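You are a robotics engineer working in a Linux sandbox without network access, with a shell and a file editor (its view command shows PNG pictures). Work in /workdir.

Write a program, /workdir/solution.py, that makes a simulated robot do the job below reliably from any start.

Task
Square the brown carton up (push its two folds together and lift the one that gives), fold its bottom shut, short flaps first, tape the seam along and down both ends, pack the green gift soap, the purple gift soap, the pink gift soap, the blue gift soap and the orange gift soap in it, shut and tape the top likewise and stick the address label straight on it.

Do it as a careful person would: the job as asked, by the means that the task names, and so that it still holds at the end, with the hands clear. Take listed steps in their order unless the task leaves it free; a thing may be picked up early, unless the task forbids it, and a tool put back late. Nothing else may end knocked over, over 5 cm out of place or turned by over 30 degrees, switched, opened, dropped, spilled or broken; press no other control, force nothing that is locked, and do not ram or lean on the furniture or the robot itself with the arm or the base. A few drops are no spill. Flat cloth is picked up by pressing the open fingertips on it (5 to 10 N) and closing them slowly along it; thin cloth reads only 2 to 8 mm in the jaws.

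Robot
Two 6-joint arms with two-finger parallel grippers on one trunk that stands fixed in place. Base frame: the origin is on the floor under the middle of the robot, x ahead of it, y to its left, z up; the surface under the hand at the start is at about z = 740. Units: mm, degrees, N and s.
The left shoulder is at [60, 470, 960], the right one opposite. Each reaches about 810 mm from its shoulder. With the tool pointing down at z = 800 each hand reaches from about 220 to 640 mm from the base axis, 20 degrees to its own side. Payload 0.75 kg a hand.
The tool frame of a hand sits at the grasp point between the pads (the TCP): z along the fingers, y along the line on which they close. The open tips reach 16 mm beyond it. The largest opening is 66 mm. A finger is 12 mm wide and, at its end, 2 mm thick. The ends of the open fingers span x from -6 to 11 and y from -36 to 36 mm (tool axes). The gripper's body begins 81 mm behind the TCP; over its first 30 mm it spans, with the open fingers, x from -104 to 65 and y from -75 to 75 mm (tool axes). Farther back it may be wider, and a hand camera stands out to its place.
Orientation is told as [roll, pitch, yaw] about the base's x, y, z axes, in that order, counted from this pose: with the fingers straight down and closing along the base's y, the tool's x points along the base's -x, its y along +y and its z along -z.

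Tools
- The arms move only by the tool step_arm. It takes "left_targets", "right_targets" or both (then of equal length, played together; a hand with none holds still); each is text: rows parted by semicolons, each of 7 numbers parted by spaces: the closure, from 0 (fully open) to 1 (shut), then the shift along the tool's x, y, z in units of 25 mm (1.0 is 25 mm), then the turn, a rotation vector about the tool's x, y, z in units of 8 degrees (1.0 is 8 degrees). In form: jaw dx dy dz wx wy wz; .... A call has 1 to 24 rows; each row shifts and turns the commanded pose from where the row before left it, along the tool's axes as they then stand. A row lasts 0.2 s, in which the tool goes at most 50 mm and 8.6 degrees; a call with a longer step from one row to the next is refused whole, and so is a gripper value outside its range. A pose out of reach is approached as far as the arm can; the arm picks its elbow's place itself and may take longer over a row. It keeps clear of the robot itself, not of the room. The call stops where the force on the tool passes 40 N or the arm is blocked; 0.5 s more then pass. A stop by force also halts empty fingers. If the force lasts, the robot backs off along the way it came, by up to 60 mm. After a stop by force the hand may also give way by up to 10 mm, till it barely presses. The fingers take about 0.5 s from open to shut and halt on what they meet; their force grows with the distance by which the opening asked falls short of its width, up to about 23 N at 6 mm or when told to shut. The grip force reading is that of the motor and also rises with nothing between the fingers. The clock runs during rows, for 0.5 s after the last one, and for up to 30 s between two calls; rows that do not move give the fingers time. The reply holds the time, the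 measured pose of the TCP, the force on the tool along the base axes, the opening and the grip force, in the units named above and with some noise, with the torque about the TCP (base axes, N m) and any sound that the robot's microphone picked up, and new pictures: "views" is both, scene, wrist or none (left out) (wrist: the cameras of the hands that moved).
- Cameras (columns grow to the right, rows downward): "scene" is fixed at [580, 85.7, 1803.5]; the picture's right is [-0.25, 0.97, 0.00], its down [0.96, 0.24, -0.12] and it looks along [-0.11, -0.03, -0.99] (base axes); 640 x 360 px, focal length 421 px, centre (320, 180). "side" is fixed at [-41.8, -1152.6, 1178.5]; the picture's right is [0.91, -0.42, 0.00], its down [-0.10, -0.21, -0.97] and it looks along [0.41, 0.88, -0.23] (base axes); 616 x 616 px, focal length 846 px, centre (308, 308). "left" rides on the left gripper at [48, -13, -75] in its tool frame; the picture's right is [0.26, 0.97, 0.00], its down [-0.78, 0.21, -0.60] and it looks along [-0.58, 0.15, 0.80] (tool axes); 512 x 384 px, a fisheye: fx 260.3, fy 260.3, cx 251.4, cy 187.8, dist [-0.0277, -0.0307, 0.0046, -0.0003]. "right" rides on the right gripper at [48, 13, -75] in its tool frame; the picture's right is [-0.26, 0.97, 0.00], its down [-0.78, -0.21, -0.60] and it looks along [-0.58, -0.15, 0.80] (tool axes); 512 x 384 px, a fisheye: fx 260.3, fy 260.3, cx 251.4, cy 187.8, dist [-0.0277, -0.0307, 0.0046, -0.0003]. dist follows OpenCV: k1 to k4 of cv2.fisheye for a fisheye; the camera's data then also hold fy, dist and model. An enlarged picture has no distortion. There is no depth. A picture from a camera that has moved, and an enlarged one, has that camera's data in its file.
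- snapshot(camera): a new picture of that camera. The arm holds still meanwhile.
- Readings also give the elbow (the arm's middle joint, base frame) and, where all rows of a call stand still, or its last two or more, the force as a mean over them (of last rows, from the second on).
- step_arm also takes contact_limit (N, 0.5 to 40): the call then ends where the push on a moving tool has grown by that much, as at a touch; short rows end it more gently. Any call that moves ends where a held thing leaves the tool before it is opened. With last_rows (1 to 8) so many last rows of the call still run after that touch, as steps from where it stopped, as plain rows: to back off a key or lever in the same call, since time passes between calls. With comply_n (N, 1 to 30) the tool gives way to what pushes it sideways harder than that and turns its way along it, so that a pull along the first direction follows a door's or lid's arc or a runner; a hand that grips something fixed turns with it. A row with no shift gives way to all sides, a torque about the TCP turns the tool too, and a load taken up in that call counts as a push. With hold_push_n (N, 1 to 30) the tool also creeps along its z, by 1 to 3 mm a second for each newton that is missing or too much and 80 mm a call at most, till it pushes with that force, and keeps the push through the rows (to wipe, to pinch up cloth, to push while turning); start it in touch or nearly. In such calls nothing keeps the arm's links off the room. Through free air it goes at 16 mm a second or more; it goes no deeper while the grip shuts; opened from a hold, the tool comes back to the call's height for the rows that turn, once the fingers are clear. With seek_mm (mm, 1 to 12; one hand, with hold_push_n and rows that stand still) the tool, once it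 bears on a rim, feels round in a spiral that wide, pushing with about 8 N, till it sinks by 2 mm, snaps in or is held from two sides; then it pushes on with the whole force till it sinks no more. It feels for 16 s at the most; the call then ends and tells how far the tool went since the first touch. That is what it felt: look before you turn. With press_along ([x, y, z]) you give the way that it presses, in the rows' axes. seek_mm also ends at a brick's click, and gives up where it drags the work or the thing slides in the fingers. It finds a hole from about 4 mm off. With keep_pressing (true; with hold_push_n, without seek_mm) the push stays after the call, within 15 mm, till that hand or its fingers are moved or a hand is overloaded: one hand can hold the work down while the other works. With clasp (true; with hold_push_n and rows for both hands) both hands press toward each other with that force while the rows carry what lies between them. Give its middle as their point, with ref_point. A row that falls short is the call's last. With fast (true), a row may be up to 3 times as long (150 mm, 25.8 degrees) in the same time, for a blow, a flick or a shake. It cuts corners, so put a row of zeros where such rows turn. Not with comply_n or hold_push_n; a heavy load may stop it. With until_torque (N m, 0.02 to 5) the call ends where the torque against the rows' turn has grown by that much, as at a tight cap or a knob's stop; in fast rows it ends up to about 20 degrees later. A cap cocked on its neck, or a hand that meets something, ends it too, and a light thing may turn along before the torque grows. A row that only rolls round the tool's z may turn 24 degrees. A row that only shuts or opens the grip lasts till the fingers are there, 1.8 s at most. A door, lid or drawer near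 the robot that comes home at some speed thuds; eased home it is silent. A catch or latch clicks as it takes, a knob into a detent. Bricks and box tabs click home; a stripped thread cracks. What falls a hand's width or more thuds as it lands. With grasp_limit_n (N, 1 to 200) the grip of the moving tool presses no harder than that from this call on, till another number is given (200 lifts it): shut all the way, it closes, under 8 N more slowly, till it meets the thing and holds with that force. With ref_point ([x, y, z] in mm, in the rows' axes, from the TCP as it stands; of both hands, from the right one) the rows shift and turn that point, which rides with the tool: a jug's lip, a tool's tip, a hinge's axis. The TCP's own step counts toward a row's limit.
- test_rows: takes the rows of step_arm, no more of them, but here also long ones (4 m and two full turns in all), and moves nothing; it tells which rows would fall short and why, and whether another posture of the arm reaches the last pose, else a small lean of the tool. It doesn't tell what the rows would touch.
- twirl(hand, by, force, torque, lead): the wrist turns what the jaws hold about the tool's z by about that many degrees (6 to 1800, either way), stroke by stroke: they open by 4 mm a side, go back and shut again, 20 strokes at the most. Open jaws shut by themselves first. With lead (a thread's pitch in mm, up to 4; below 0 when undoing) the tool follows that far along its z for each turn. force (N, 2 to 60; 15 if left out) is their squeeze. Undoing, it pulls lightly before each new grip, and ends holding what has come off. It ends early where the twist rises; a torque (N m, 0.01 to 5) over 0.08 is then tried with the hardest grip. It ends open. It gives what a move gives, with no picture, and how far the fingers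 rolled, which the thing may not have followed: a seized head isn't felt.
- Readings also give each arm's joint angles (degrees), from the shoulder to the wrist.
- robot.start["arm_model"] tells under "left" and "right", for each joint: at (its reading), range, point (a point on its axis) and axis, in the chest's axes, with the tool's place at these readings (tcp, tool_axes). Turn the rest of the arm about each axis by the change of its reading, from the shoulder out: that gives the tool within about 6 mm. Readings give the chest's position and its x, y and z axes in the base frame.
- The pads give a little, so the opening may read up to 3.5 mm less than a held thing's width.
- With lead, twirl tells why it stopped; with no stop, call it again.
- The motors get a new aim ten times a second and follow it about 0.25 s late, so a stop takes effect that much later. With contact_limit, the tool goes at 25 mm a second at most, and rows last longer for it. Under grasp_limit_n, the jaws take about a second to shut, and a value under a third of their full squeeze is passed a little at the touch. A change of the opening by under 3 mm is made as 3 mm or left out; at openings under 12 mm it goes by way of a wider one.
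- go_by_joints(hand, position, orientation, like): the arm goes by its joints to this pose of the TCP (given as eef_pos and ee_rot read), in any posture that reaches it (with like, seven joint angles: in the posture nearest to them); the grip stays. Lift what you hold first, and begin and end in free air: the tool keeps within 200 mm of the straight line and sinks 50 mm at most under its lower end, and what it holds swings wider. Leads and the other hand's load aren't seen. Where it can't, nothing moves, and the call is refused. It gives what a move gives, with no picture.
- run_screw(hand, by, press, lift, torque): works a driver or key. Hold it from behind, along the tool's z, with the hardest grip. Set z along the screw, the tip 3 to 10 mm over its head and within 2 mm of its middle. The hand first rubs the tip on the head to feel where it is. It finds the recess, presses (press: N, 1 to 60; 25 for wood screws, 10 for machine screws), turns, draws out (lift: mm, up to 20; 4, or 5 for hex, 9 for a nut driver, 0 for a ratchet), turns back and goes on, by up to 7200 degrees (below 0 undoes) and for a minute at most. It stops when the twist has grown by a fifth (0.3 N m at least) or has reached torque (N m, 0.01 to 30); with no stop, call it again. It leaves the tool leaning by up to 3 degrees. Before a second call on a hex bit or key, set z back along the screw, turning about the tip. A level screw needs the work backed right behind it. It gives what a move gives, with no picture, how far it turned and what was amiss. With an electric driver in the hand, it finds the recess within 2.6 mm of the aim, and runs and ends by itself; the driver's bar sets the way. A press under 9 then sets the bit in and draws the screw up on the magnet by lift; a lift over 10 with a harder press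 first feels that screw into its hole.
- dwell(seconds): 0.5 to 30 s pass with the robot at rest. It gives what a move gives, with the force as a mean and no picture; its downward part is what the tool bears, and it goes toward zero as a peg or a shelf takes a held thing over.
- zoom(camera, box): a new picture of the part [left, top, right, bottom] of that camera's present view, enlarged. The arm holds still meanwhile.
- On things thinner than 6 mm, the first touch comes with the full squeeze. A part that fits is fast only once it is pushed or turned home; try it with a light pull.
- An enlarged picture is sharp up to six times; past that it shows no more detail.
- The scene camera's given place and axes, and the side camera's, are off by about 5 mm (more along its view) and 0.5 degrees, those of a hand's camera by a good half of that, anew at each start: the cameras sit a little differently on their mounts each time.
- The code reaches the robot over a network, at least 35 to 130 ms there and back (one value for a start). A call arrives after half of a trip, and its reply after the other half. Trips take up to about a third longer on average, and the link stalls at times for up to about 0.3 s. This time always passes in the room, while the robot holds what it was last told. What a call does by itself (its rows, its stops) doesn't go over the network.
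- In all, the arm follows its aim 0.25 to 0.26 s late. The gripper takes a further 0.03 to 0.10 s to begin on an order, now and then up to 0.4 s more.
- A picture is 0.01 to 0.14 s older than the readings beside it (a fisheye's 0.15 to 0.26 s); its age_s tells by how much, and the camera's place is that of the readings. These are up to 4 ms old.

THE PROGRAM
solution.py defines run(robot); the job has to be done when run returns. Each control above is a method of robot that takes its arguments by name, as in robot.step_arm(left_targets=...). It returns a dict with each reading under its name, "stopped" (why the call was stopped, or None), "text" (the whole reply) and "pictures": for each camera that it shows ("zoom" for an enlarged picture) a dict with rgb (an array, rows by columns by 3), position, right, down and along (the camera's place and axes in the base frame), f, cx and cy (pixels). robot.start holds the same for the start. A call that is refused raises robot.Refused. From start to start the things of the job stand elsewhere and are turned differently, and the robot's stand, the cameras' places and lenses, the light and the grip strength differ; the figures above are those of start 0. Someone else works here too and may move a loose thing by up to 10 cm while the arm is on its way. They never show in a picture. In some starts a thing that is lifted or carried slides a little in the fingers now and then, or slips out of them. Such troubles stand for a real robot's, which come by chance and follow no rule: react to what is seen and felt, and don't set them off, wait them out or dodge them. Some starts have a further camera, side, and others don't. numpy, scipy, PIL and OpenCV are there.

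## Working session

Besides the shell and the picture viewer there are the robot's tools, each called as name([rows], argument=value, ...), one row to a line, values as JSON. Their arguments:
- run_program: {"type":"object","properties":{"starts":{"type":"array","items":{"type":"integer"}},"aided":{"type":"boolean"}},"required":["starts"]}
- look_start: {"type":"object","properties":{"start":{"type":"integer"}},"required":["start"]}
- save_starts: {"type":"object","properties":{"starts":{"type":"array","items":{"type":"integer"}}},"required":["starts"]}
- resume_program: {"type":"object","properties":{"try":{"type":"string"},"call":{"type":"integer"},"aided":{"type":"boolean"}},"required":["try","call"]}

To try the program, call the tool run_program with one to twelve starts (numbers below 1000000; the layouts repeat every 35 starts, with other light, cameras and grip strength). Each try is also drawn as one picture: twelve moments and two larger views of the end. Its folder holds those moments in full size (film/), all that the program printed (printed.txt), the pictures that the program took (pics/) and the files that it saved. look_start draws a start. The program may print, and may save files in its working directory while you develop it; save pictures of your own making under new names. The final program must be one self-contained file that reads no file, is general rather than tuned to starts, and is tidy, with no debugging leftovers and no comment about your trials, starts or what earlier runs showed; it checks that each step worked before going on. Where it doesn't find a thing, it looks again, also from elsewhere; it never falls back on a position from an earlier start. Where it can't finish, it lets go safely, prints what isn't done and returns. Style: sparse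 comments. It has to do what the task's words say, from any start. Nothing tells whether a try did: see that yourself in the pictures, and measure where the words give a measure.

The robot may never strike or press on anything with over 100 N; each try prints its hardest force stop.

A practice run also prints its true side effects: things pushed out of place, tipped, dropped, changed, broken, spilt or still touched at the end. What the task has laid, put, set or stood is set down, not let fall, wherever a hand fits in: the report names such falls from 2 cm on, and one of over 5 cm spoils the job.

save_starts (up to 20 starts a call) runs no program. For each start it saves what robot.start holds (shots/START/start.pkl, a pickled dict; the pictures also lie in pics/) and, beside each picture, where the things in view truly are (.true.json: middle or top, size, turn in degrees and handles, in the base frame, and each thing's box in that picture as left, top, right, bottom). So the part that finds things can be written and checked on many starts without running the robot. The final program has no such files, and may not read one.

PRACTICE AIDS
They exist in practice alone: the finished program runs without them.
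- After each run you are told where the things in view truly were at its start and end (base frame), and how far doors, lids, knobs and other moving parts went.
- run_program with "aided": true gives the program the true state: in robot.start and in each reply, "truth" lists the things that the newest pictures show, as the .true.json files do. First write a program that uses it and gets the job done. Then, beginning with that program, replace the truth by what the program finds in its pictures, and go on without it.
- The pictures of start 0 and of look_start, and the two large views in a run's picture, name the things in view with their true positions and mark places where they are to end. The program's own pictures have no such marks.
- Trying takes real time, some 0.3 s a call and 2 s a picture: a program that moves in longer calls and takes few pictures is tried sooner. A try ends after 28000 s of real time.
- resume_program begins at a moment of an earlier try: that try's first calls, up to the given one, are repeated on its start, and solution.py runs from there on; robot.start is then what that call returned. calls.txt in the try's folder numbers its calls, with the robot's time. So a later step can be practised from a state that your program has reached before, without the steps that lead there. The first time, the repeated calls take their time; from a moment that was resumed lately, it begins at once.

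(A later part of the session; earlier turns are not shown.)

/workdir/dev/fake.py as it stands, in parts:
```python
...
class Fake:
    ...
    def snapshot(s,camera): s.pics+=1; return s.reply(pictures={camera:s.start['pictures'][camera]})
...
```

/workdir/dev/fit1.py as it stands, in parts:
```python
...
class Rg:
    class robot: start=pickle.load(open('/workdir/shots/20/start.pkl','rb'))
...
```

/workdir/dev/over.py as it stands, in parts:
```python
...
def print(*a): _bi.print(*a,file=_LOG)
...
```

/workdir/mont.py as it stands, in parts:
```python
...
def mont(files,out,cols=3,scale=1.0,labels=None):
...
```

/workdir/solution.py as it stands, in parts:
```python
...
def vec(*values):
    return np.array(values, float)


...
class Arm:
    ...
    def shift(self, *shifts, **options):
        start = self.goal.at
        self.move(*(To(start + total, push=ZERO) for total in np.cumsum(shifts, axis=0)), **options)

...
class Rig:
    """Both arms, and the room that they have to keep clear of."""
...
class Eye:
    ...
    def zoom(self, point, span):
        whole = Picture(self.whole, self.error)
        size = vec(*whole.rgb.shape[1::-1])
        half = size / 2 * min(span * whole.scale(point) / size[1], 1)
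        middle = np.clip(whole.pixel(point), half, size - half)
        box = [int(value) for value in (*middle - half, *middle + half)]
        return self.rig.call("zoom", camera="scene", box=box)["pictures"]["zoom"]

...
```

View /workdir/v/b.png

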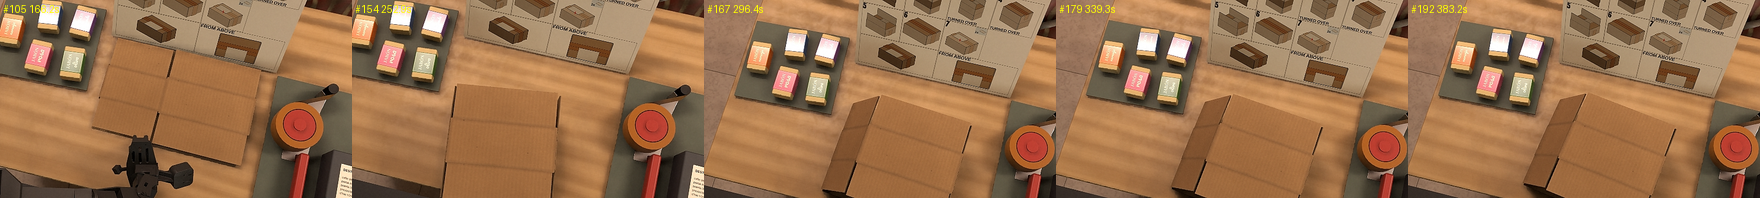

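View /workdir/v/a.png

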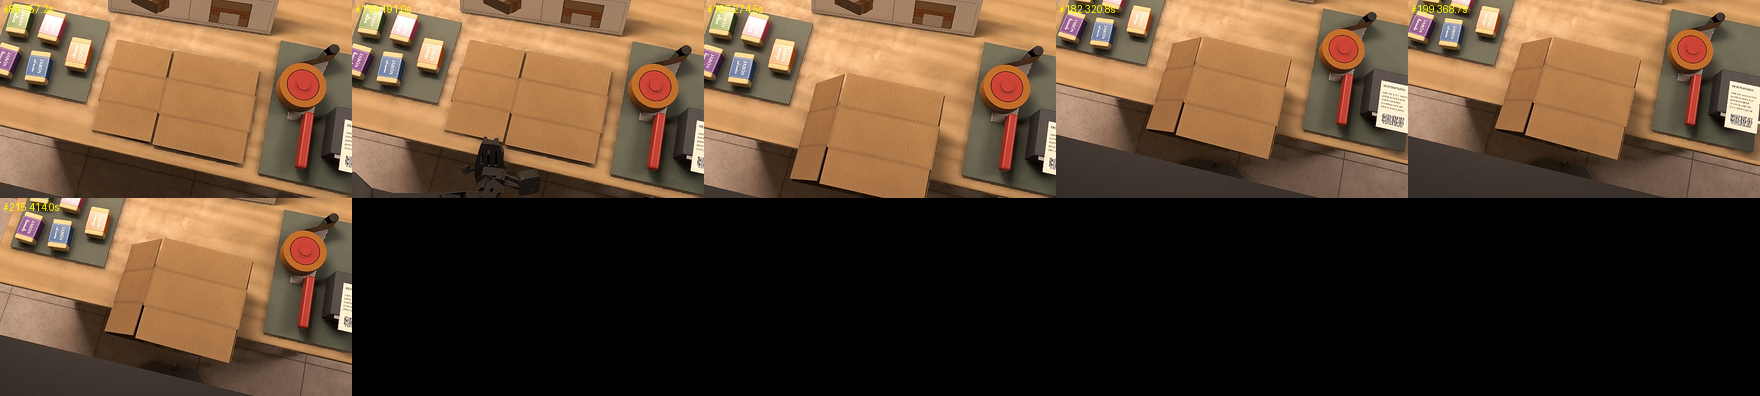

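```bash
cd /workdir; diff bak/153/g_job.py f/g_job.py | head -60; sed -n 130,250p f/b_arm.py; sed -n 292,307p f/b_arm.py; cat dev/adopt.py; cat mk3.sh
```

```text
227,228c227,231
<         """The flap's edge may have wedged itself between the fingertips."""
<         arm = self.left
---
>         """The flap's edge may have wedged itself in the fingertips, so the other hand holds the carton down."""
>         arm, other = self.left, self.right
>         top = To(flat.at(-22, -10, 2 * SHORT + 3), jaw=1)
>         other.go(top.by(UP * 30))
>         other.move(top.pushing(-8 * UP), speed=30)
231a235
>         other.shift(UP * 50, speed=50)
333,337c337,352
<         """A gun that has fallen too near the feeder or the carton to be taken is slid back by its hub."""
<         gun, arm = self.find_gun(), self.right
<         astray = gun.at(42, 0) - self.gun_home.at(42, 8)
<         if abs(astray[0]) < 35 and abs(astray[1]) < 16:
<             return gun
---
>         """A gun that has slipped and fallen is laid back in its place, clear of the feeder and the carton."""
>         for _ in range(5):
>             try:
>                 gun = self.find_gun()
>             except Trouble:
>                 self.lay_gun_flat()
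>                 continue
>             astray = gun.at(42, 0) - self.gun_home.at(42, 8)
>             if abs(astray[0]) < 35 and abs(astray[1]) < 16:
>                 return gun
>             self.slide_gun(gun, -astray)
>         raise Trouble("the gun is not in its place")
> 
>     def slide_gun(self, gun, shift):
>         """By its hub, whose height tells whether it lies flat."""
>         arm, hub = self.right, To(level(gun.at(*HUB), HUB_TOP), aim(90, 68, 180), .25)
339,341c354,360
<         hub = To(level(gun.at(*HUB), HUB_TOP + 5), aim(90, 68, 180), .25)
<         arm.approach(hub, hub.by(-astray), back=UP * 120)
<         arm.go(To(level(hub.at, arm.feel(20) + 1.5)), speed=15)
---
>         arm.approach(hub.by(UP * 65), hub.by(shift), back=UP * 60)
>         height = arm.feel(80, 2.5)
>         if height > HUB_TOP + 10:
>             arm.shift(UP * 100)
>             self.rig.tuck()
>             return self.lay_gun_flat()
>         arm.go(To(level(hub.at, height + 1.5)), speed=15)
343,345c362,383
<         self.rig.follow({arm: [To(arm.goal.at - astray * part) for part in (.5, 1)]}, most=6)
<         arm.move(To(jaw=.25, push=ZERO), To(), To())
<         arm.shift(UP * 120)
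---
>         self.draw_gun(*(To(arm.goal.at + shift * part) for part in (.5, 1)))
> 
>     def lay_gun_flat(self):
>         """One that stands on its roll or leans on the feeder is drawn clear by its handle and tipped over."""
>         arm, home = self.right, self.gun_home
>         handle = self.eye.find("the tape gun", lambda picture: find_raised_handle(picture, home.middle), home.middle, 420)
>         grip = To(handle.at(-30, 0, -24), aim(handle.angle, 78), .1)
>         clear = To(level(home.at(50, 55), grip.at[2]), aim(home.angle + 12, 78))
>         tipped = To(clear.at + UP * 30, turn(heading(home.angle), 34) @ clear.rot)
        poses = [pose.pushing(ZERO) for pose in poses]
        fine = poses[:1] + [a.toward(b, t) for a, b in zip(poses, poses[1:]) for t in (.25, .5, .75, 1)]
        if any(not self.inverse(self.eased(pose)) for pose in fine):
            return []
        paths = [self.track(fine, q) for q in self.inverse(self.eased(poses[0]))]
        return [(min(min(margin(q), 2 * abs(q[4])) for q in path), path[0]) for path in paths]

    def jacobian(self, q):
        tcp, rot, (points, axes) = self.forward(q)
        return np.cross(axes, tcp + rot @ self.tip - points).T / 1000

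    def gravity(self, q):
        tcp, rot, (points, axes) = self.forward(q)
        shoulder, elbow, wrist = points[1:4]
        masses = ((1, .8, shoulder + .8 * (elbow - shoulder)), (2, 1.1, (elbow + wrist) / 2),
                  (5, 1.1, wrist + 90 * rot[:, 2]), (5, self.load, tcp + 60 * rot[:, 2]))
        return sum(9.81e-3 * kg * np.cross(centre - points, axes)[:, 2] * (np.arange(6) <= last)
                   for last, kg, centre in masses)

    def rows(self, steps):
        """Turn (angles, jaw, push) steps into rows that make up for sag, friction and the push."""
        last, rows = self.row, []
        for q, jaw, push in steps:
            if margin(q) < -8 or np.abs(q - last.wanted).max() > 60:
                raise Trouble(f"the {self.name} wrist cannot turn that way")
            q = np.clip(q, *JOINT_RANGE.T)
            slack, weight = np.clip(last.slack + (q - last.wanted) / .04, -1, 1), self.gravity(q)
            ordered = (q + self.bias - SAG * weight + (STICTION + STICTION_LOADED * np.abs(weight)) * slack
                       + np.degrees(self.jacobian(q).T @ push / STIFFNESS))
            count = self.count(last.ordered, ordered, 48, 8.4)
            rows += [Row(q, part, jaw, push, slack) for part in np.linspace(last.ordered, ordered, count + 1)[1:]]
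            last = rows[-1]
        return rows

    def count(self, first, last, shift, angle):
        """How many rows a move by the joints needs to keep each within a shift and a turn."""
        parts = 1 + int(np.abs(last - first).max() / 10)
        poses = [self.forward(q - self.zero) for q in np.linspace(first, last, parts + 1)]
        return 1 + int(parts * max(max(norm(b[0] - a[0]) / shift, norm(turn_between(a[1], b[1])) / angle)
                                   for a, b in zip(poses, poses[1:])))

    def spell(self, rows):
        poses = [self.forward(row.ordered - self.zero) for row in [self.row] + rows]
        return ";".join(" ".join(f"{value:.5f}" for value in (
            row.jaw, *a[1].T @ (b[0] - a[0]) / 25, *turn_between(a[1], b[1]) / 8))
            for row, a, b in zip(rows, poses, poses[1:]))

    def sweep(self, postures, speed):
        steps, last = [], self.row.wanted
        for q in postures:
            count = max(self.count(last, q, speed * .2, 7.8), int(np.abs(q - last).max() / 14) + 1)
            steps += [(part, self.row.jaw, ZERO) for part in np.linspace(last, q, count + 1)[1:]]
            last = q
        return steps

    def jump(self, wanted, ordered):
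        tcp, rot, _ = self.forward(ordered - self.zero)
        self.rig.call("go_by_joints", hand=self.name, position=tcp.tolist(),
                      orientation=Rotation.from_matrix(rot @ FINGERS_DOWN).as_euler("xyz", True).tolist(),
                      like=np.insert(ordered, 2, 0).tolist())
        self.row, self.synced = self.row._replace(wanted=wanted, ordered=ordered), True

    def sync(self):
        """After a stop the robot's aim is only roughly known, and rows count from it."""
        if not self.synced:
            self.jump(self.row.wanted, self.row.ordered)

    def outline(self, q):
        tcp, rot, _ = self.forward(q)
        return tcp + np.vstack([HAND_OUTLINE, self.held]) @ rot.T

    def first_allowed(self, poses):
        """The first of some near poses that the robot does not find too close to its own deck."""
        for pose in map(self.goal.then, poses):
            row = self.rows([(self.track([pose], self.row.wanted)[0], pose.jaw, pose.push)])[-1]
            if "fall short" not in self.rig.call("test_rows", **{self.name + "_targets": self.spell([row])})["text"]:
                break
        return pose

    def is_free(self, q):
        points = self.outline(q)
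        other = self.rig.left if self is self.rig.right else self.rig.right
        elbow, wrist = other.forward(other.q)[2][0][2:4]
        links = np.vstack([np.linspace(elbow, wrist, 5), other.outline(other.q)])
        return (points[:, 2] > self.rig.floor(points)).all() and norm(points[:, None] - links, axis=2).min() > 55

    def route(self, goal):
        """Postures that lead to `goal`, raised at the shoulder just enough to pass over everything."""
        for lifts in sorted(product(range(0, 73, 8), repeat=2), key=lambda pair: sum(pair) + max(pair) / 2):
            vias = [np.maximum(q - vec(0, lift, 0, 0, 0, 0), np.minimum(q, JOINT_RANGE[:, 0] + 25))
                    for q, lift in zip((self.row.wanted, goal), lifts)]
            if all(map(self.is_free, vias)) and all(map(self.is_free, np.linspace(*vias, 30))):
                return vias + [goal]
        raise Trouble(f"the {self.name} arm has no free way")

    def glide(self, postures, speed=220):
        """Go through postures by the joints. Rows cannot pass a straight wrist, so that is jumped over."""
        self.bias, pending, last = np.zeros(6), [], self.row.wanted
        self.sync()
        for q in postures:
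            if last[4] * q[4] < 0:
                before, after = (last + (q - last) * np.clip((abs(last[4]) + d) / abs(q - last)[4], 0, 1)
                                 for d in (-14, 14))
                self.rig.play({self: self.sweep(pending + [before], speed)})
                self.jump(after, after)
                pending = []
            pending.append(q)
            last = q
        self.rig.play({self: self.sweep(pending, speed)})

    def posture(self, *poses):
        """The joint angles for the first pose that serve the later ones best."""
        choices = [(least, q) for least, q in self.postures(poses) if least > 0]
        if not choices:
            raise Trouble(f"the {self.name} hand cannot reach {poses[0].at.round()} and on")
        return max(choices, key=lambda c: min(c[0], 25) - np.abs(c[1] - self.q).max() / 50 + 4 * (c[1][4] > 0))[1]

    def travel(self, *poses):
        if poses[0].jaw is not None:
            self.row = self.row._replace(jaw=poses[0].jaw)
        self.glide(self.route(self.posture(*poses)))
        self.move(To(push=force), To())

    def hold_down(self, pose, force):
        for part in (.6, .8, 1):
            self.move(pose.pushing(-force * part * UP), speed=30)
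            if self.force[2] > 26:
                break

    def dab(self, pose):
        self.move(pose.by(UP * 10), pose.pushing(-7 * UP), To(), pose.by(UP * 10).pushing(ZERO), speed=50)

    def relax(self):
        self.row = self.row._replace(slack=-self.row.slack)
        self.move(To(push=ZERO), To())

    def let_go(self):

ADOPT=144
def adopt(robot,stance,place,angle,flaps,first,last,before=None):
    _sys.path.insert(0,'/workdir/dev'); from lay import layout
    Dev.robot=robot; Dev.troubles=0; Dev.tb=Dev.t=robot.start['time_s']; i=Dev.start%35; L=layout(i)
    print(robot.start['text'][:1400])
    r=robot.snapshot(camera='scene'); robot.start['pictures']=dict(r['pictures'])
    try: robot.start['pictures'].update(robot.snapshot(camera='side')['pictures'])
    except Exception: pass
    job=Dev.job=Job(robot); job.rig.robot_pictures=robot.start['pictures']
    box=job.carton=job.rig.carton=Carton(stance,place,angle,90,flaps)
    peek(job,box.top,420); job.eye.zoom(box.top,420); job.rig.call('snapshot',camera='left'); job.rig.call('snapshot',camera='right'); say(hinges())
    for a in job.rig.arms: a.rest(float(np.clip(1-a.gap/66,0,1)))
    for a in job.rig.arms: a.let_go()
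    E,c,an=_pk.load(open('/workdir/dev/bounds.pkl','rb'))[i]; job.rig.card=Thing(vec(*c),an)
    globals()['find_bounds']=lambda *a:(E,Thing(vec(*c),an))
    job.find_soaps=lambda:{k:Thing(vec(*c,779),y) for k,(c,y) in L['soaps'].items()}
    job.look=lambda *a,**k:None
    def offline():
        import glob
        P=sorted(glob.glob(f'/workdir/runs/{ADOPT}_start{Dev.start}/pics/0*_zoom.png'))[:10]
        for k,p in enumerate(P):
            arm=job.rig.arms[k//5]; q=vec(*Eye.SHOWN[k%5]); data=dict(_js.load(open(p[:-3]+'json')),rgb=cv2.imread(p)[...,::-1].copy())
            px=find_fingertips(Picture(data,job.eye.error),*arm.forward(q)[:2])
            if px is not None: job.eye.sights.append((arm,q,data,px)); job.eye.refit()
        say('zero',job.left.zero,job.right.zero,len(job.eye.sights))
    job.eye.survey=offline
    job.find_gun=lambda:Thing(job.label.at(-3,109,-46),job.label.angle)
    job.survey(); del job.look,job.find_gun,job.find_soaps,job.eye.survey
    say('home',job.gun_home,job.taping_place,job.taping_angle)
    job.look(*job.possible_states(),corner=12,flaps=28)
    _P(open(f'ck{first}.pkl','wb')).dump((Dev.n,Dev.off,job))
    robot.start.update({k:v for k,v in Dev.r.items() if k!='pictures'})
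    drive(robot,(_os.getcwd().split('/')[-1].split('_')[0],first),last,True)
#!/bin/bash
# mk3.sh 'args of drive'
cd /workdir; cat f/*.py dev/over.py dev/log.py $2 > solution.py; printf "\ndef run(robot): drive(robot,$1)\n" >> solution.py; python3 -m py_compile solution.py
```

```bash
cd /workdir; cat f/d_fit.py; ls runs/162_start211/film runs/162_start219/film; ls dev | head -80
```

```text
# --------------------------------------------------------------------------- shapes seen in pictures

class Edges:
    """How strongly, and which way, edges run in a picture; shapes made of quadrangles are fitted to it."""

    def __init__(self, picture, near):
        self.picture, self.scale = picture, picture.scale(near)
        tones = np.log(cv2.GaussianBlur(picture.rgb.astype(np.float32), (0, 0), max(.7 * self.scale, .7)) + 12)
        tones += 1.5 * (tones - tones.mean(axis=2, keepdims=True))
        down, right = np.gradient(tones, axis=(0, 1))
        strength = (right ** 2 + down ** 2).sum(axis=2)
        field = np.dstack([(down ** 2 - right ** 2).sum(axis=2), -2 * (right * down).sum(axis=2)])
        self.field = field / (strength + 8 * np.median(strength))[..., None]

    def visible(self, quads):
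        """Sample places on the edges that nothing hides: the corners between which they lie, and where."""
        corners = quads.reshape(-1, 3)
        ends = np.roll(np.arange(len(corners)).reshape(-1, 4), -1, axis=1).ravel()
        counts = (norm(corners[ends] - corners, axis=1) / 8).astype(int) + 1
        first = np.repeat(np.arange(len(corners)), counts)
        part = np.concatenate([(np.arange(count) + .5) / count for count in counts])[:, None]
        points = corners[first] + (corners[ends[first]] - corners[first]) * part
        rays = self.picture.place - points
        rays /= norm(rays, axis=1, keepdims=True)
        seen = ~np.tril(norm(points[:, None] - points, axis=2) < 3.5, -1).any(axis=1)
        for origin, one, _, other in quads:
            sides = np.broadcast_to(np.column_stack([one - origin, other - origin]), (len(points), 3, 2))
            hit = np.linalg.solve(np.dstack([sides, 1e-6 - rays]), (points - origin)[..., None])[..., 0]
            seen &= (np.abs(hit[:, :2] - .5).max(axis=1) > .495) | (hit[:, 2] < 2.5)
        return first[seen], ends[first][seen], part[seen]

    def scores(self, quads, samples, field):
        first, second, part = samples
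        pixels = self.picture.pixel(quads.reshape(len(quads), -1, 3)).astype(np.float32)
        x, y = (pixels[:, second] - pixels[:, first]).transpose(2, 0, 1)
        found = cv2.remap(field, pixels[:, first] + np.dstack([x, y]) * part.astype(np.float32), None, cv2.INTER_LINEAR)
        return ((x * x - y * y) * found[..., 0] + 2 * x * y * found[..., 1]) / (x * x + y * y + 4)

    def fit(self, shape, guess, span, lever):
        """The state within `span` of `guess` in which `shape` fits best, and how well (up to 1).

        `lever` tells how many millimetres the edges move for each unit of the state.
        """
        random = np.random.default_rng(0)
        count = int(np.clip(np.prod(np.maximum(span * lever / 2.5, 1)[:4]), 300, 40000))
        states, best = guess + span * random.uniform(-1, 1, (count, len(guess))), guess
        for blur in (5, 4, 3, 3, 2, 2, 1.5, 1.5, 1, 1, 1, 1):
            samples = self.visible(shape(best[None])[0])
            field = cv2.GaussianBlur(self.field, (0, 0), blur * self.scale)
            scores = np.concatenate([self.scores(shape(some), samples, field).mean(axis=1)
                                     for some in np.array_split(states, len(states) // 300)])
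            order = np.argsort(-scores * (1 - .1 * (((states - guess) / (span + 1e-6)) ** 2).mean(axis=1)))
            elite, best = states[order[:10 + int(10 * blur)]], states[order[:4]].mean(axis=0)
            best = best if blur < 2 else elite[0]
            steps = random.normal(size=(500, len(guess))) * random.uniform(0, blur, (500, 1)) / lever
            states = np.vstack([elite, np.clip(np.resize(elite, steps.shape) + steps, guess - span, guess + span)])
        return best, scores[order[0]]


def placed(points, states):
    """Points of a shape in the base frame, for states that begin with x, y and a turn."""
    x, y, angle = states[:, :3, None, None].transpose(1, 0, 2, 3)
    along, across, z = np.moveaxis(points, -1, 0)
    return np.stack([x + along * cos(angle) - across * sin(angle), y + along * sin(angle) + across * cos(angle),
                     z + 0 * x], axis=-1)


def prism(outline, bottom, top):
    return [[(*a, bottom), (*b, bottom), (*b, top), (*a, top)] for a, b in zip(outline, np.roll(outline, -1, axis=0))]


def block(length, width, bottom, top):
    """The shape of a block's top and sides; with no height, of a sheet."""
    ring = np.array([(-1, -1), (1, -1), (1, 1), (-1, 1)]) * vec(length, width) / 2
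    quads = [[(*corner, top) for corner in ring]] + (prism(ring, bottom, top) if top > bottom else [])
    return lambda states: placed(np.array(quads), states)


def drooping_label(z):
    """The shape of the label round the place where it is pinched, at this height."""
    held = np.array([(-5, -13, z), (32, -13, z + 8), (106, -13, z - 11)])
    free = held + (-2, 74, -18)
    quads = np.array([[held[i], held[i + 1], free[i + 1], free[i]] for i in (0, 1)])
    return lambda states: placed(quads, states)


LYING, ON_FLAPS, ON_END, STANDING = "lying", "on its flaps", "on its end", "standing"
LONG, SHORT, DEEP, FLAP, TAPE = 111.5, 76.5, 48, 75, 48


class Carton:
    """Where the carton is and how it is folded. On the table, `u` runs along it and `n` across it.

    Its state is x, y, the bearing of n, the angle between its walls, and how far the upper flaps at
    +u, -u, +n and -n are folded in. A lying carton is placed by the middle of its lowest wall.
    """

    LEVER = vec(1, 1, 2, 1.8, 1, 1, 1, 1)

    def __init__(self, stance, place, angle, corner=90, flaps=(0, 0, 0, 0)):
        self.stance, self.angle, self.corner, self.flaps = stance, angle, corner, vec(*flaps)
        self.state = vec(place[0], place[1], angle, corner, *flaps)
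        self.taped = all(self.flaps == 90)
        self.n, self.u = heading(angle), heading(angle + 90)
        self.height = {LYING: 0, ON_FLAPS: 2 * DEEP + FLAP - 2, ON_END: 2 * LONG, STANDING: 2 * DEEP - 1}[stance]
        self.top = level(place, TABLE + self.height)
        self.corners = self.panels(self.state[None]).reshape(-1, 3)
        self.middle = self.corners.reshape(4, 12, 3)[:, :4].mean(axis=(0, 1))

    def at(self, along, across, up):
        return self.top + self.u * along + self.n * across + UP * up

    def moved(self, place, angle):
        return Carton(self.stance, place, angle, self.corner, self.flaps)

    def is_near(self, other):
        return norm(self.top - other.top) < 22 and abs(self.angle - other.angle) < 10

    def folded(self, *flaps):
        return Carton(self.stance, self.top, self.angle, self.corner, flaps)

    def panels(self, states):
        count, quads = len(states), []
        lower = np.full(count, 0 if self.stance in (LYING, ON_FLAPS) else 90)
        for upper, (out, depth, half, hinge) in zip(states[:, 4:].T, (
                (vec(1, 0, 0), LONG, SHORT, DEEP - 5), (vec(-1, 0, 0), LONG, SHORT, DEEP - 5),
                (vec(0, 1, 0), SHORT, LONG, DEEP - 1), (vec(0, -1, 0), SHORT, LONG, DEEP - 1))):
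            side, foot = np.cross(UP, out), np.tile(out * (depth - 1), (count, 1))
            quads.append([foot + side * a * (half - 1) + UP * b * hinge for a, b in ((-1, -1), (1, -1), (1, 1), (-1, 1))])
            for way, angle in ((UP, upper[:, None]), (-UP, lower[:, None])):
                bare = FLAP - TAPE / 2 * (self.taped and half == LONG and way is UP)
                root, flap = foot + way * hinge, bare * (way * cos(angle) - out * sin(angle))
                quads.append([root + side * a * (half - 4) + b * flap for a, b in ((-1, 0), (1, 0), (1, 1), (-1, 1))])
        u, n, h = np.array(quads).transpose(3, 2, 0, 1)
        corner = states[:, 3, None, None]
        if self.stance == LYING:
            n = n + SHORT - 1
            points = h, u - n * cos(corner), TABLE + 3 + n * sin(corner) + np.minimum(n, 4) * cos(corner)
        elif self.stance == ON_END:
            points = n, -h, TABLE + LONG + u
        else:
            points = n * sin(corner), u - n * cos(corner), self.top[2] - DEEP + 1 + h
        return placed(np.stack(points, axis=-1), states)

    def tumbled(self, place, rot, gap):
        """A function that takes a pose along as the carton is turned by `rot` and held `gap` above `place`."""
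        middle = level(place, TABLE + gap - ((self.corners - self.middle) @ rot.T)[:, 2].min())
        return lambda pose: pose._replace(at=middle + rot @ (pose.at - self.middle), rot=rot @ pose.rot)

    def roof(self, points, clearance=35):
        """How high a hand must stay over these places."""
        local, corners = ((p - self.top) @ np.array([self.u, self.n]).T for p in (points, self.corners))
        outside = np.maximum(corners.min(axis=0) - local, local - corners.max(axis=0)).max(axis=1)
        return np.where(outside < clearance, self.corners[:, 2].max() + .63 * clearance, 0)

    def fitted(self, edges, shift, swing, corner=0, flaps=0):
        span = np.r_[shift, shift, swing, corner, np.ones(4) * flaps * (not self.taped)]
        state, score = edges.fit(self.panels, self.state, span, self.LEVER)
        return Carton(self.stance, state, state[2], state[3], state[4:].round()), score


runs/162_start211/film:
00_0s.png
01_24s.png
02_43s.png
03_68s.png
04_93s.png
05_111s.png
06_141s.png
07_166s.png
08_206s.png
09_276s.png
10_338s.png
11_428s.png

runs/162_start219/film:
00_0s.png
01_25s.png
02_48s.png
03_68s.png
04_92s.png
05_115s.png
06_149s.png
07_186s.png
08_233s.png
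09_273s.png
10_366s.png
11_458s.png
__pycache__
adopt.py
all.sh
bounds.pkl
ck.py
cl
cp.py
design.py
dry1.py
dry2.py
dry_extra.py
ed.py
fake.py
film.py
fit1.py
lay.py
ld.py
log.py
mv.py
one.py
ov_pb.py
ov_ret.py
ov_x1.py
over.py
p198.py
pdrop.py
probe.py
rectm.py
show.py
t195.py
t_59.py
t_59b.py
t_D.py
t_box.py
t_cg.py
t_clear.py
t_deck.py
t_dip.py
t_dist.py
t_dz.py
t_far.py
t_first.py
t_flap.py
t_fric.py
t_gl.py
t_gl2.py
t_gp2.py
t_gun.py
t_gun2.py
t_gun3.py
t_gunpark.py
t_hub.py
t_lab.py
t_lab10.py
t_lab2.py
t_lab3.py
t_lab4.py
t_lab9.py
t_land.py
t_last.py
t_last2.py
t_look.py
t_mv.py
t_ole.py
t_pin.py
t_pry.py
t_q.py
t_q5.py
t_rh.py
t_sc.py
t_sc2.py
t_seam.py
t_seat.py
t_sg.py
t_snd.py
t_so.py
t_sq.py
t_tail.py
t_tail2.py
t_tp.py
```

```bash
cd /workdir; cat dev/p198.py; cat dev/log.py | head -120; cat dev/over.py
```

```text
def run(robot):
    robot.start=robot.snapshot(camera="scene")|{k:v for k,v in robot.start.items() if k!="pictures"}
    job=Job(robot); call=job.rig.call
    def told(tool,**k):
        r=call(tool,**k)
        z=robot.zoom(camera='scene',box=[150,40,470,280])
        T={t['name'][13:]:t['centre'] for t in z.get('truth') or [] if t['name'] in('brown carton back top flap','brown carton front bottom flap','brown carton back wall')}
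        print([a[0] for a in k if 'targets' in a],'L',job.left.at.round(),job.left.force,'R',job.right.at.round(),job.right.force,T); return r
    job.rig.call=told
    job.left.row=job.left.row._replace(jaw=1); job.left.busy=True
    job.left.sync(); job.right.sync()
    job.unpin(Carton(LYING,(467,118),0,2))

# ---- development logging
import io as _io, sys as _sys
def fresh(k,age=1): t=Dev.truth.get(k); return t if t and Dev.n-t['n']<age else None
def true_middle():
    for a,b in (('brown carton','back wall'),('left wall','right wall')):
        if fresh(a,4) and fresh(b,4):
            p,q=vec(*Dev.truth[a]['centre']),vec(*Dev.truth[b]['centre']); return (p+q)/2,p-q,a[0]
    return None,None,None
def hinges():
    K=('right wall','right bottom flap','left bottom flap','front bottom flap','back bottom flap','right top flap','left top flap','front top flap','back top flap')
    v=[f"{Dev.truth[k]['now']:.0f}" if fresh(k,4) else '?' for k in K]; return f"w{v[0]} b[{' '.join(v[1:5])}] t[{' '.join(v[5:])}]"
def say(*a): print(f'#{Dev.n}',*a)
_look=Job.look
def look(s,*expected,**k):
    Dev.tag='look '+Dev.step; e=expected[0] if expected else s.carton; Dev.meta=dict(stance=e.stance,state=e.state,freedom=k,error=s.eye.error)
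    c=_look(s,*expected,**k); m,d,w=true_middle(); Dev.meta=None; Dev.tag=Dev.step; err=''
    if m is not None:
        Dev.off=m-c.middle; err=f'true-est {Dev.off}'
        if abs(d[2])<20 and norm(d)>100 and c.stance!=LYING: err+=f' {wrap(bearing(d)-c.angle,90):.0f}'
    say('look',c.stance[:6],c.state.round().astype(int),'moved',(c.state-e.state)[:3].round().astype(int),err,hinges()); return c
Job.look=look
def peek(job,point,span):
    "a picture for me only"
    side=job.rig.robot_pictures.get('side')
    if side is None: return job.eye.zoom(point,span)
    p=Picture(side); h=min(span*p.scale(point)/2,308); m=np.clip(p.pixel(point),h,616-h); job.rig.call('zoom',camera='side',box=[int(v) for v in (*m-h,*m+h)])
def true_gun(arm):
    g=fresh('red tape gun')
    if not g: return None,None
    hp=vec(*g['handles'][0]); d=vec(*g['centre'])-hp; G0=arm.rot@Dev.held.axes
    def f(r):
        G=turn(r)@G0; return np.r_[G@vec(93.5,17.5,0)-d,2*(acos(G[2,2])-g['tilt']),.03*r]
    G=turn(least_squares(f,ZERO+.01).x)@G0
    return hp+G@vec(232.5,-33,0),G
_move=Arm.move
def move(s,*w,**k):
    _move(s,*w,**k)
    if Dev.zs is not None: Dev.zs.append('%.1f/%.0f'%(s.at[2]-740,Dev.r[s.name+'_force'][2]))
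    if _sys._getframe(1).f_code.co_name=='lift_fold' and k.get('speed')==40: Dev.lift.append('%.0f/%.1f/%.0f,%.0f'%(s.rig.left.force[2],s.rig.left.at[2]-740,s.lag[1],s.lag[2]))
    if Dev.gun and norm(s.tip)>100:
        j=Dev.job; b=j.carton; peek(j,s.at+UP*40,380); X,G=true_gun(s); f=lambda v:vec(v@b.u,v@b.n,v[2])
        say('gun goal',f(s.goal.at-b.top).round(),'read',f(s.at-b.top).round(),'F%.0f g%.1f'%(norm(s.row.push),s.gap),*(() if X is None else ('true',f(X-Dev.off*vec(1,1,0)-b.top).round(),'tool',((X-Dev.off*vec(1,1,0)-s.at)@s.rot).round(),'tilt %.0f lean %.0f swing %.0f'%(atan(-f(G[:,0])[0],-G[2,0]),acos(G[2,2])-90,wrap(bearing(G[:,2])-b.angle+180)))))
Arm.move=move
_feel=Arm.feel
def feel(s,*a,**k):
    Dev.zs=[]
    try: x=_feel(s,*a,**k); return x
    finally: say('felt',s.name,' '.join(Dev.zs)); Dev.zs=None
Dev.zs=None
Arm.feel=feel
_grip=Arm.grip
def grip(s,jaw,*a,**k):
    _grip(s,jaw,*a,**k)
    if jaw==1: say('gap',s.gap,'N',Dev.r[s.name+'_finger_force'],'lag',s.lag)
Arm.grip=grip
_follow=Rig.follow
def follow(s,ways,**k):
    n=Dev.n; _follow(s,ways,**k); b=s.carton; f=lambda v:vec(v@b.u,v@b.n,v[2]).round()
    if Dev.peek: peek(Dev.job,b.top+UP*30,420)
    say('followed',Dev.n-n,*[f'{a.name[0]} at {f(a.at-b.top)} lag {f(a.lag)} push {f(a.row.push)}' for a in ways],*([hinges()] if Dev.peek else []))
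Rig.follow=follow
def traced(name):
    f=getattr(Job,name)
    def g(s,*a,**k):
        r=f(s,*a,**k); say('end',name,*[f'{x.name[0]}z{x.at[2]:.0f}' for x in s.rig.arms if x.busy]); return r
    setattr(Job,name,g)
for _n in 'pin hold_shut take_gun put_gun'.split(): traced(_n)
class _P(_pk.Pickler):
    def persistent_id(s,o):
        if o is Dev.robot: return 'robot'
        if isinstance(o,type) and globals().get(o.__name__) is o and o.__module__==Job.__module__: return o.__name__
class _U(_pk.Unpickler):
    def persistent_load(s,i): return Dev.robot if i=='robot' else globals()[i]
Dev.after=lambda i,job:None; Dev.start=int(_os.getcwd().split('_start')[1]); Dev.peek=False; Dev.step=''; Dev.gun=False; Dev.off=ZERO
def drive(robot,resume=None,last=99,peeks=False):
    "resume=(run folder, step index)"
    Dev.robot=robot; first=0; Dev.troubles=0; Dev.tb=Dev.t=robot.start['time_s']; Dev.peek=peeks
    if resume:
        import glob
        first=resume[1]; Dev.n,Dev.off,job=_U(open(glob.glob(f"/workdir/runs/{resume[0]}_start{_os.getcwd().split('_start')[1]}/ck{first}.pkl")[0],'rb')).load()
        for a in job.rig.arms: a.read(robot.start)
        job.carton=job.rig.carton
    else:
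        job=Job(robot); job.rig.robot_pictures=robot.start['pictures']
    Dev.job=job
    for i,(name,step) in list(enumerate(job.steps()))[first:last+1]:
        _P(open(f'ck{i}.pkl','wb')).dump((Dev.n,Dev.off,job)); Dev.step=Dev.tag=name; say('==',i,name,f't{Dev.t:.0f} real{_tm.time()-Dev.t0:.0f}')
        def told():
            if Dev.t-Dev.tb>2700 or Dev.troubles>6: raise RuntimeError('cap')
            try: return step()
            except Trouble as e:
                Dev.troubles+=1; say('TROUBLE',str(e)[:150],[f'{f.name}:{f.lineno}' for f in _tb.extract_tb(e.__traceback__)[1:5]],*[f'{a.name[0]}{a.at.round()} gap{a.gap}' for a in job.rig.arms])
                try: peek(job,job.carton.middle,600); job.eye.overview(); say(hinges())
                except Exception: pass
                raise
        try: job.attempt(told)
        except Exception as e:
            say('FAILED',repr(e),[f'{f.name}:{f.lineno}' for f in _tb.extract_tb(e.__traceback__)[1:6]])
            try: peek(job,job.carton.middle,600); job.eye.overview(); say(hinges())
            except Exception: pass
            return
        Dev.after(i,job)
        if i==0: say('zero',job.left.zero,job.right.zero,'bounds',round(job.edge),round(job.right_bound),round(job.left_bound),job.rig.card,'n',len(job.eye.sights))
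    say('DONE',f't{Dev.t:.0f} real{_tm.time()-Dev.t0:.0f}')


_refined=refined
def refined(picture,thing,shape,*a,**k):
    r=_refined(picture,thing,shape,*a,**k)
    if picture.place[2]<1300 and len(a)==2 and a[0]>10: say('glance',None if r is None else ((r.middle-thing.middle)[:2].round(),round(r.angle-thing.angle)))
    return r
_tp=taped_part
def taped_part(*a): r=_tp(*a); say('taped %.2f'%r); return r
_rt=Job.run_tape
def run_tape(s,gun,ends): _rt(s,gun,ends); say('ends',ends)
Job.run_tape=run_tape
_fl=find_label
def find_label(picture,near,*a):
    r=_fl(picture,near,*a); say('label',r and ((r.middle-near)[:2].round(),round(r.angle-(a[1] if len(a)>1 else 0),1))); return r
# ---- development overlay (not part of the final program)
import pickle as _pk, os as _os, json as _js, time as _tm, traceback as _tb
np.set_printoptions(precision=1, suppress=True, linewidth=170)
class Dev:
    r=None; n=0; truth={}; t=0; t0=_tm.time(); tag=''; meta=None
_LOG=open('log.txt','w',buffering=1); import builtins as _bi
def print(*a): _bi.print(*a,file=_LOG)
_call=Rig.call
def _logged(self,tool,**k):
    Dev.n+=1; f=getattr(self.robot,tool)
    class P:
        Refused=self.robot.Refused
        def __getattr__(s,name):
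            def g(**kw):
                r=f(**kw); Dev.t=r.get('time_s',Dev.t); Dev.r=r if 'left_force' in r else Dev.r
                for t in r.get('truth',None) or []: Dev.truth[t['name'].replace('brown carton ','')]=dict(t,t=Dev.t,n=Dev.n)
                for cam,p in (r.get('pictures') or {}).items():
                    _os.makedirs('shot',exist_ok=True)
                    _pk.dump(dict({a:b for a,b in p.items() if a!='rgb'},png=cv2.imencode('.png',p['rgb'][...,::-1])[1],camera=kw.get('camera'),truth=r.get('truth'),tag=Dev.tag,meta=Dev.meta),open(f'shot/{Dev.n:04d}.pkl','wb'))
                for ln in r['text'].split('\n'):
                    if tool not in ('zoom','snapshot','test_rows') and ln.strip() and not ln.startswith(('time_s','left_','right_','chest ','stopped in','stops so far','left joints allow','right joints allow')): print(f'#{Dev.n} NOTE',ln[:150])
                if r['stopped']: print(f'#{Dev.n} STOP',r['stopped'][:80])
                for h in ('left','right'):
                    if tool=='step_arm' and h+'_targets' in kw and (r['stopped'] or norm(r[h+'_force'])>27): print(f'#{Dev.n} FORCE',h[0],round(norm(r[h+'_force'])),np.round(r[h+'_force']),np.delete(r[h+'_joint angles'],2).round(),[f'{f.name}' for f in _tb.extract_stack()[-12:-3] if f.name not in ('g','move','play','call','told','attempt','drive','run','<lambda>','_logged')][-3:])
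                return r
            return g
    robot=self.robot; self.robot=P()
    try: return _call(self,tool,**k)
    finally: self.robot=robot
Rig.call=_logged
```

```bash
cd /workdir; grep -h "FORCE.*unpin" runs/1[45]*/log.txt | head; cat > dev/p219.py <<'E'

def run(robot):
    np.set_printoptions(precision=1, suppress=True, linewidth=170)
    print(robot.start['text'][:900])
    rig=Rig(robot); L,R=rig.arms; L.row=L.row._replace(jaw=.78); R.row=R.row._replace(jaw=1)
    def pics():
        robot.snapshot(camera='left'); robot.snapshot(camera='right')
        try: robot.snapshot(camera='side')
        except Exception: pass
        z=robot.zoom(camera='scene',box=[150,40,470,320])
        print({t['name'][13:]:(t['centre'],t.get('now')) for t in z.get('truth') or [] if t['name'] in('brown carton back bottom flap','brown carton front bottom flap','brown carton back wall')})
    pics()
    for d in [vec(-5,0,10)]+[vec(-2.5,0,17)]*2+[vec(-6,0,17)]*4:
        try: L.shift(d,speed=60)
        except Trouble as t: print(t)
        print('L',L.at,L.force,L.lag,L.q,'R',R.at,R.force); pics()
E
cat f/*.py dev/p219.py > solution.py
```

```text
(no output)
```

resume_program(try="162_start219", call=158, aided=true)

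```text
start 219: the program ran to its end; ended at 267 s after 39 calls; force stops 0; side effects: parcel back is still touched; picture: runs/163_start219/film.png
truly, at the start (base frame, mm): brown carton middle [451.0, 45.0, 742.0], turned -80.0 degrees; green gift soap middle [569.0, 422.0, 764.0], turned -177.0 degrees; brown carton inside top [412.0, 38.0, 818.0], turned -80.0 degrees; purple gift soap middle [459.0, 421.0, 764.0], turned 176.0 degrees; pink gift soap middle [569.0, 337.0, 764.0], turned 178.0 degrees; blue gift soap middle [459.0, 336.0, 764.0], turned -175.0 degrees; orange gift soap middle [514.0, 252.0, 764.0], turned -178.0 degrees; address label middle [423.0, -426.0, 824.0], turned -90.0 degrees; brown carton front bottom flap middle [369.0, 31.0, 742.0], turned to 0.0 degrees (shut 90.0, open 0.0); brown carton back bottom flap middle [394.0, -117.0, 751.0], turned to 0.0 degrees (shut 90.0, open 0.0); brown carton left bottom flap middle [366.0, 66.0, 748.0], turned to 0.0 degrees (shut 90.0, open 0.0); brown carton back wall middle [477.0, -103.0, 751.0], turned to 178.0 degrees (shut 90.0, open 0.0); brown carton left wall middle [445.0, 80.0, 748.0], turned to 2.0 degrees (shut 90.0, open 0.0); brown carton front top flap middle [534.0, 60.0, 742.0], turned to 0.0 degrees (shut 90.0, open 0.0); brown carton back top flap middle [560.0, -88.0, 751.0], turned to 0.0 degrees (shut 90.0, open 0.0); brown carton left top flap middle [524.0, 94.0, 748.0], turned to 0.0 degrees (shut 90.0, open 0.0)
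truly, at the end (base frame, mm): brown carton middle [461.0, 75.0, 742.0], turned -90.0 degrees; green gift soap middle [569.0, 422.0, 764.0], turned -177.0 degrees; brown carton inside top [421.0, 75.0, 819.0], turned -90.0 degrees; purple gift soap middle [459.0, 421.0, 764.0], turned 176.0 degrees; pink gift soap middle [569.0, 337.0, 764.0], turned 178.0 degrees; blue gift soap middle [459.0, 336.0, 764.0], turned -175.0 degrees; orange gift soap middle [514.0, 252.0, 764.0], turned -178.0 degrees; address label middle [423.0, -426.0, 824.0], turned -90.0 degrees; brown carton back wall middle [460.0, 39.0, 891.0], turned to 104.0 degrees (shut 90.0, open 0.0); brown carton back bottom flap middle [376.0, 39.0, 891.0], turned to -1.1 degrees (shut 90.0, open 0.0); brown carton back top flap middle [544.0, 38.0, 892.0], turned to 0.0 degrees (shut 90.0, open 0.0); brown carton right wall middle [460.0, -55.0, 816.0], turned to 76.0 degrees (shut 90.0, open 0.0); brown carton right bottom flap middle [381.0, -55.0, 816.0], turned to 0.6 degrees (shut 90.0, open 0.0); brown carton right top flap middle [540.0, -55.0, 817.0], turned to -0.0 degrees (shut 90.0, open 0.0); brown carton left wall middle [461.0, 168.0, 817.0], turned to 76.0 degrees (shut 90.0, open 0.0); brown carton left bottom flap middle [381.0, 169.0, 817.0], turned to -1.2 degrees (shut 90.0, open 0.0)
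truly, parts that move: brown carton front bottom flap turns from 90 (shut) to 0 (open) degrees: 0 at the start, 0 to 15.3 on the way, 1.6 at the end; brown carton back bottom flap turns from 90 (shut) to 0 (open) degrees: 0 at the start, -1.5 to 0 on the way, -1.1 at the end; brown carton left bottom flap turns from 90 (shut) to 0 (open) degrees: 0 at the start, -1.2 to 1.1 on the way, -1.2 at the end; brown carton back wall turns from 90 (shut) to 0 (open) degrees: 178 at the start, 46 to 178 on the way, 104 at the end; brown carton left wall turns from 90 (shut) to 0 (open) degrees: 2 at the start, 2 to 134 on the way, 76 at the end; brown carton front top flap turns from 90 (shut) to 0 (open) degrees: 0 at the start, 0 to 0 on the way, 0 at the end; brown carton back top flap turns from 90 (shut) to 0 (open) degrees: 0 at the start, 0 to 0 on the way, 0 at the end; brown carton left top flap turns from 90 (shut) to 0 (open) degrees: 0 at the start, 0 to 0 on the way, 0 at the end
force: [2.7, 2.7, 8.8]
right_mean force: [2.44, 2.32, 8.87]
right_wrist_torque: [-0.06, 0.34, 0.05]
right_finger_gap: 0.0
right_finger_force: 25.8
right_joint angles: [47.8, 43.4, 0.0, 60.2, 22.2, 48.9, 37.1]
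right_elbow: [228.0, -285.1, 1136.9]
left joints allow a turn about the tool's z of: [210.0, -140.0]
chest position: [-0.2, -0.0, 959.9]
chest axes: [[1.0, 0.0, 0.0001], [0.0, 1.0, 0.0], [-0.0001, 0.0, 1.0]]
{'back wall': ([463.0, 44.0, 893.0], 100.4), 'front bottom flap': ([379.0, 70.0, 742.0], 0.6), 'back bottom flap': ([379.0, 44.0, 894.0], -1.3)}
L [364.3  41.9 781.6] [7.5, -13.4, -15.9] [ -6.2  -1.2 -11. ] [ 73.3  45.3  91.  -68.9  56.9  31.4] R [451.8  45.6 888.8] [1.0, -0.5, 11.0]
{'back wall': ([468.0, 41.0, 894.0], 101.6), 'front bottom flap': ([380.0, 71.0, 755.0], 12.4), 'back bottom flap': ([384.0, 41.0, 898.0], -1.3)}
L [361.7  43.7 795.2] [9.0, -13.6, -19.9] [-6.  -3.  -7.5] [ 73.5  43.2  91.6 -67.5  57.8  31.4] R [454.4  44.2 891.9] [-3.5, -5.7, 9.5]
{'back wall': ([470.0, 40.0, 896.0], 103.4), 'front bottom flap': ([375.0, 73.0, 764.0], 15.3), 'back bottom flap': ([387.0, 39.0, 904.0], -1.3)}
L [350.   31.  825.4] [4.3, -11.8, -7.0] [  3.1   9.7 -20.7] [ 75.4  39.7  91.8 -66.8  58.9  29.4] R [453.5  42.7 885.4] [-0.9, -2.4, 6.0]
{'back wall': ([460.0, 39.0, 891.0], 104.0), 'back bottom flap': ([376.0, 39.0, 891.0], -1.1), 'front bottom flap': ([377.0, 75.0, 743.0], 1.6)}
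L [344.9  32.6 841.9] [3.2, -12.8, -7.2] [  2.2   8.1 -20.2] [ 75.9  37.3  92.5 -65.7  60.   28. ] R [453.5  42.7 885.4] [-0.3, -2.4, 6.2]
{'back wall': ([460.0, 39.0, 891.0], 104.0), 'back bottom flap': ([376.0, 39.0, 891.0], -1.1), 'front bottom flap': ([377.0, 75.0, 743.0], 1.6)}
L [338.9  32.6 859.2] [3.7, -12.1, -6.5] [  2.2   8.2 -20.5] [ 76.7  35.1  92.6 -64.2  61.4  26.1] R [453.5  42.7 885.4] [-0.9, -1.9, 6.0]
{'back wall': ([460.0, 39.0, 891.0], 104.0), 'back bottom flap': ([376.0, 39.0, 891.0], -1.1), 'front bottom flap': ([377.0, 75.0, 743.0], 1.6)}
L [332.6  33.7 876.7] [2.9, -12.3, -5.8] [  2.6   7.1 -21. ] [ 77.4  32.7  93.  -63.1  62.9  24.5] R [453.5  42.7 885.4] [-0.8, -2.1, 4.3]
{'back wall': ([460.0, 39.0, 891.0], 104.0), 'back bottom flap': ([376.0, 39.0, 891.0], -1.1), 'front bottom flap': ([377.0, 75.0, 743.0], 1.6)}
L [325.5  35.2 891.8] [2.5, -7.9, -5.9] [  3.7   5.5 -19.1] [ 78.3  30.7  93.2 -61.9  64.5  22.6] R [453.5  42.7 885.3] [-0.9, -2.4, 6.4]
{'back wall': ([460.0, 39.0, 891.0], 104.0), 'back bottom flap': ([376.0, 39.0, 891.0], -1.1)}
```

```bash
cd /workdir; head -12 runs/163_start219/printed.txt; python3 - <<'E'
import glob,sys
sys.path.insert(0,'/workdir'); from mont import mont
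p=sorted(glob.glob('runs/163_start219/pics/*.png'),key=lambda p:int(p.split('/')[-1].split('_')[0]))
print([x.split('/')[-1] for x in p][-36:])
p=p[-32:] if any('side' in x for x in p) else p[-24:]
n=len(p)//8
mont(p[:4*n],'v/a.png',n,.8,[x.split('/')[-1] for x in p[:4*n]])
E
```

```text
time_s: 258.9
left_eef_pos: [350.5, 39.6, 770.4]
left_ee_rot: [52.5, 3.7, -87.6]
left_force: [4.3, -11.0, -9.2]
left_mean force: [3.76, -10.58, -9.66]
left_wrist_torque: [0.06, 0.23, -0.03]
left_finger_gap: 15.1
left_finger_force: 0.2
left_joint angles: [73.4, 48.4, 0.0, 89.6, -69.6, 56.3, 33.2]
left_elbow: [135.1, 217.0, 1115.1]
right_eef_pos: [445.5, 39.4, 900.6]
right_ee_rot: [33.1, -6.4, -1.8]
['193_left.png', '194_right.png', '195_side.png', '196_zoom.png', '198_left.png', '199_right.png', '200_side.png', '201_zoom.png', '203_left.png', '204_right.png', '205_side.png', '206_zoom.png', '208_left.png', '209_right.png', '210_side.png', '211_zoom.png', '213_left.png', '214_right.png', '215_side.png', '216_zoom.png', '218_left.png', '219_right.png', '220_side.png', '221_zoom.png', '223_left.png', '224_right.png', '225_side.png', '226_zoom.png', '228_left.png', '229_right.png', '230_side.png', '231_zoom.png']
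```

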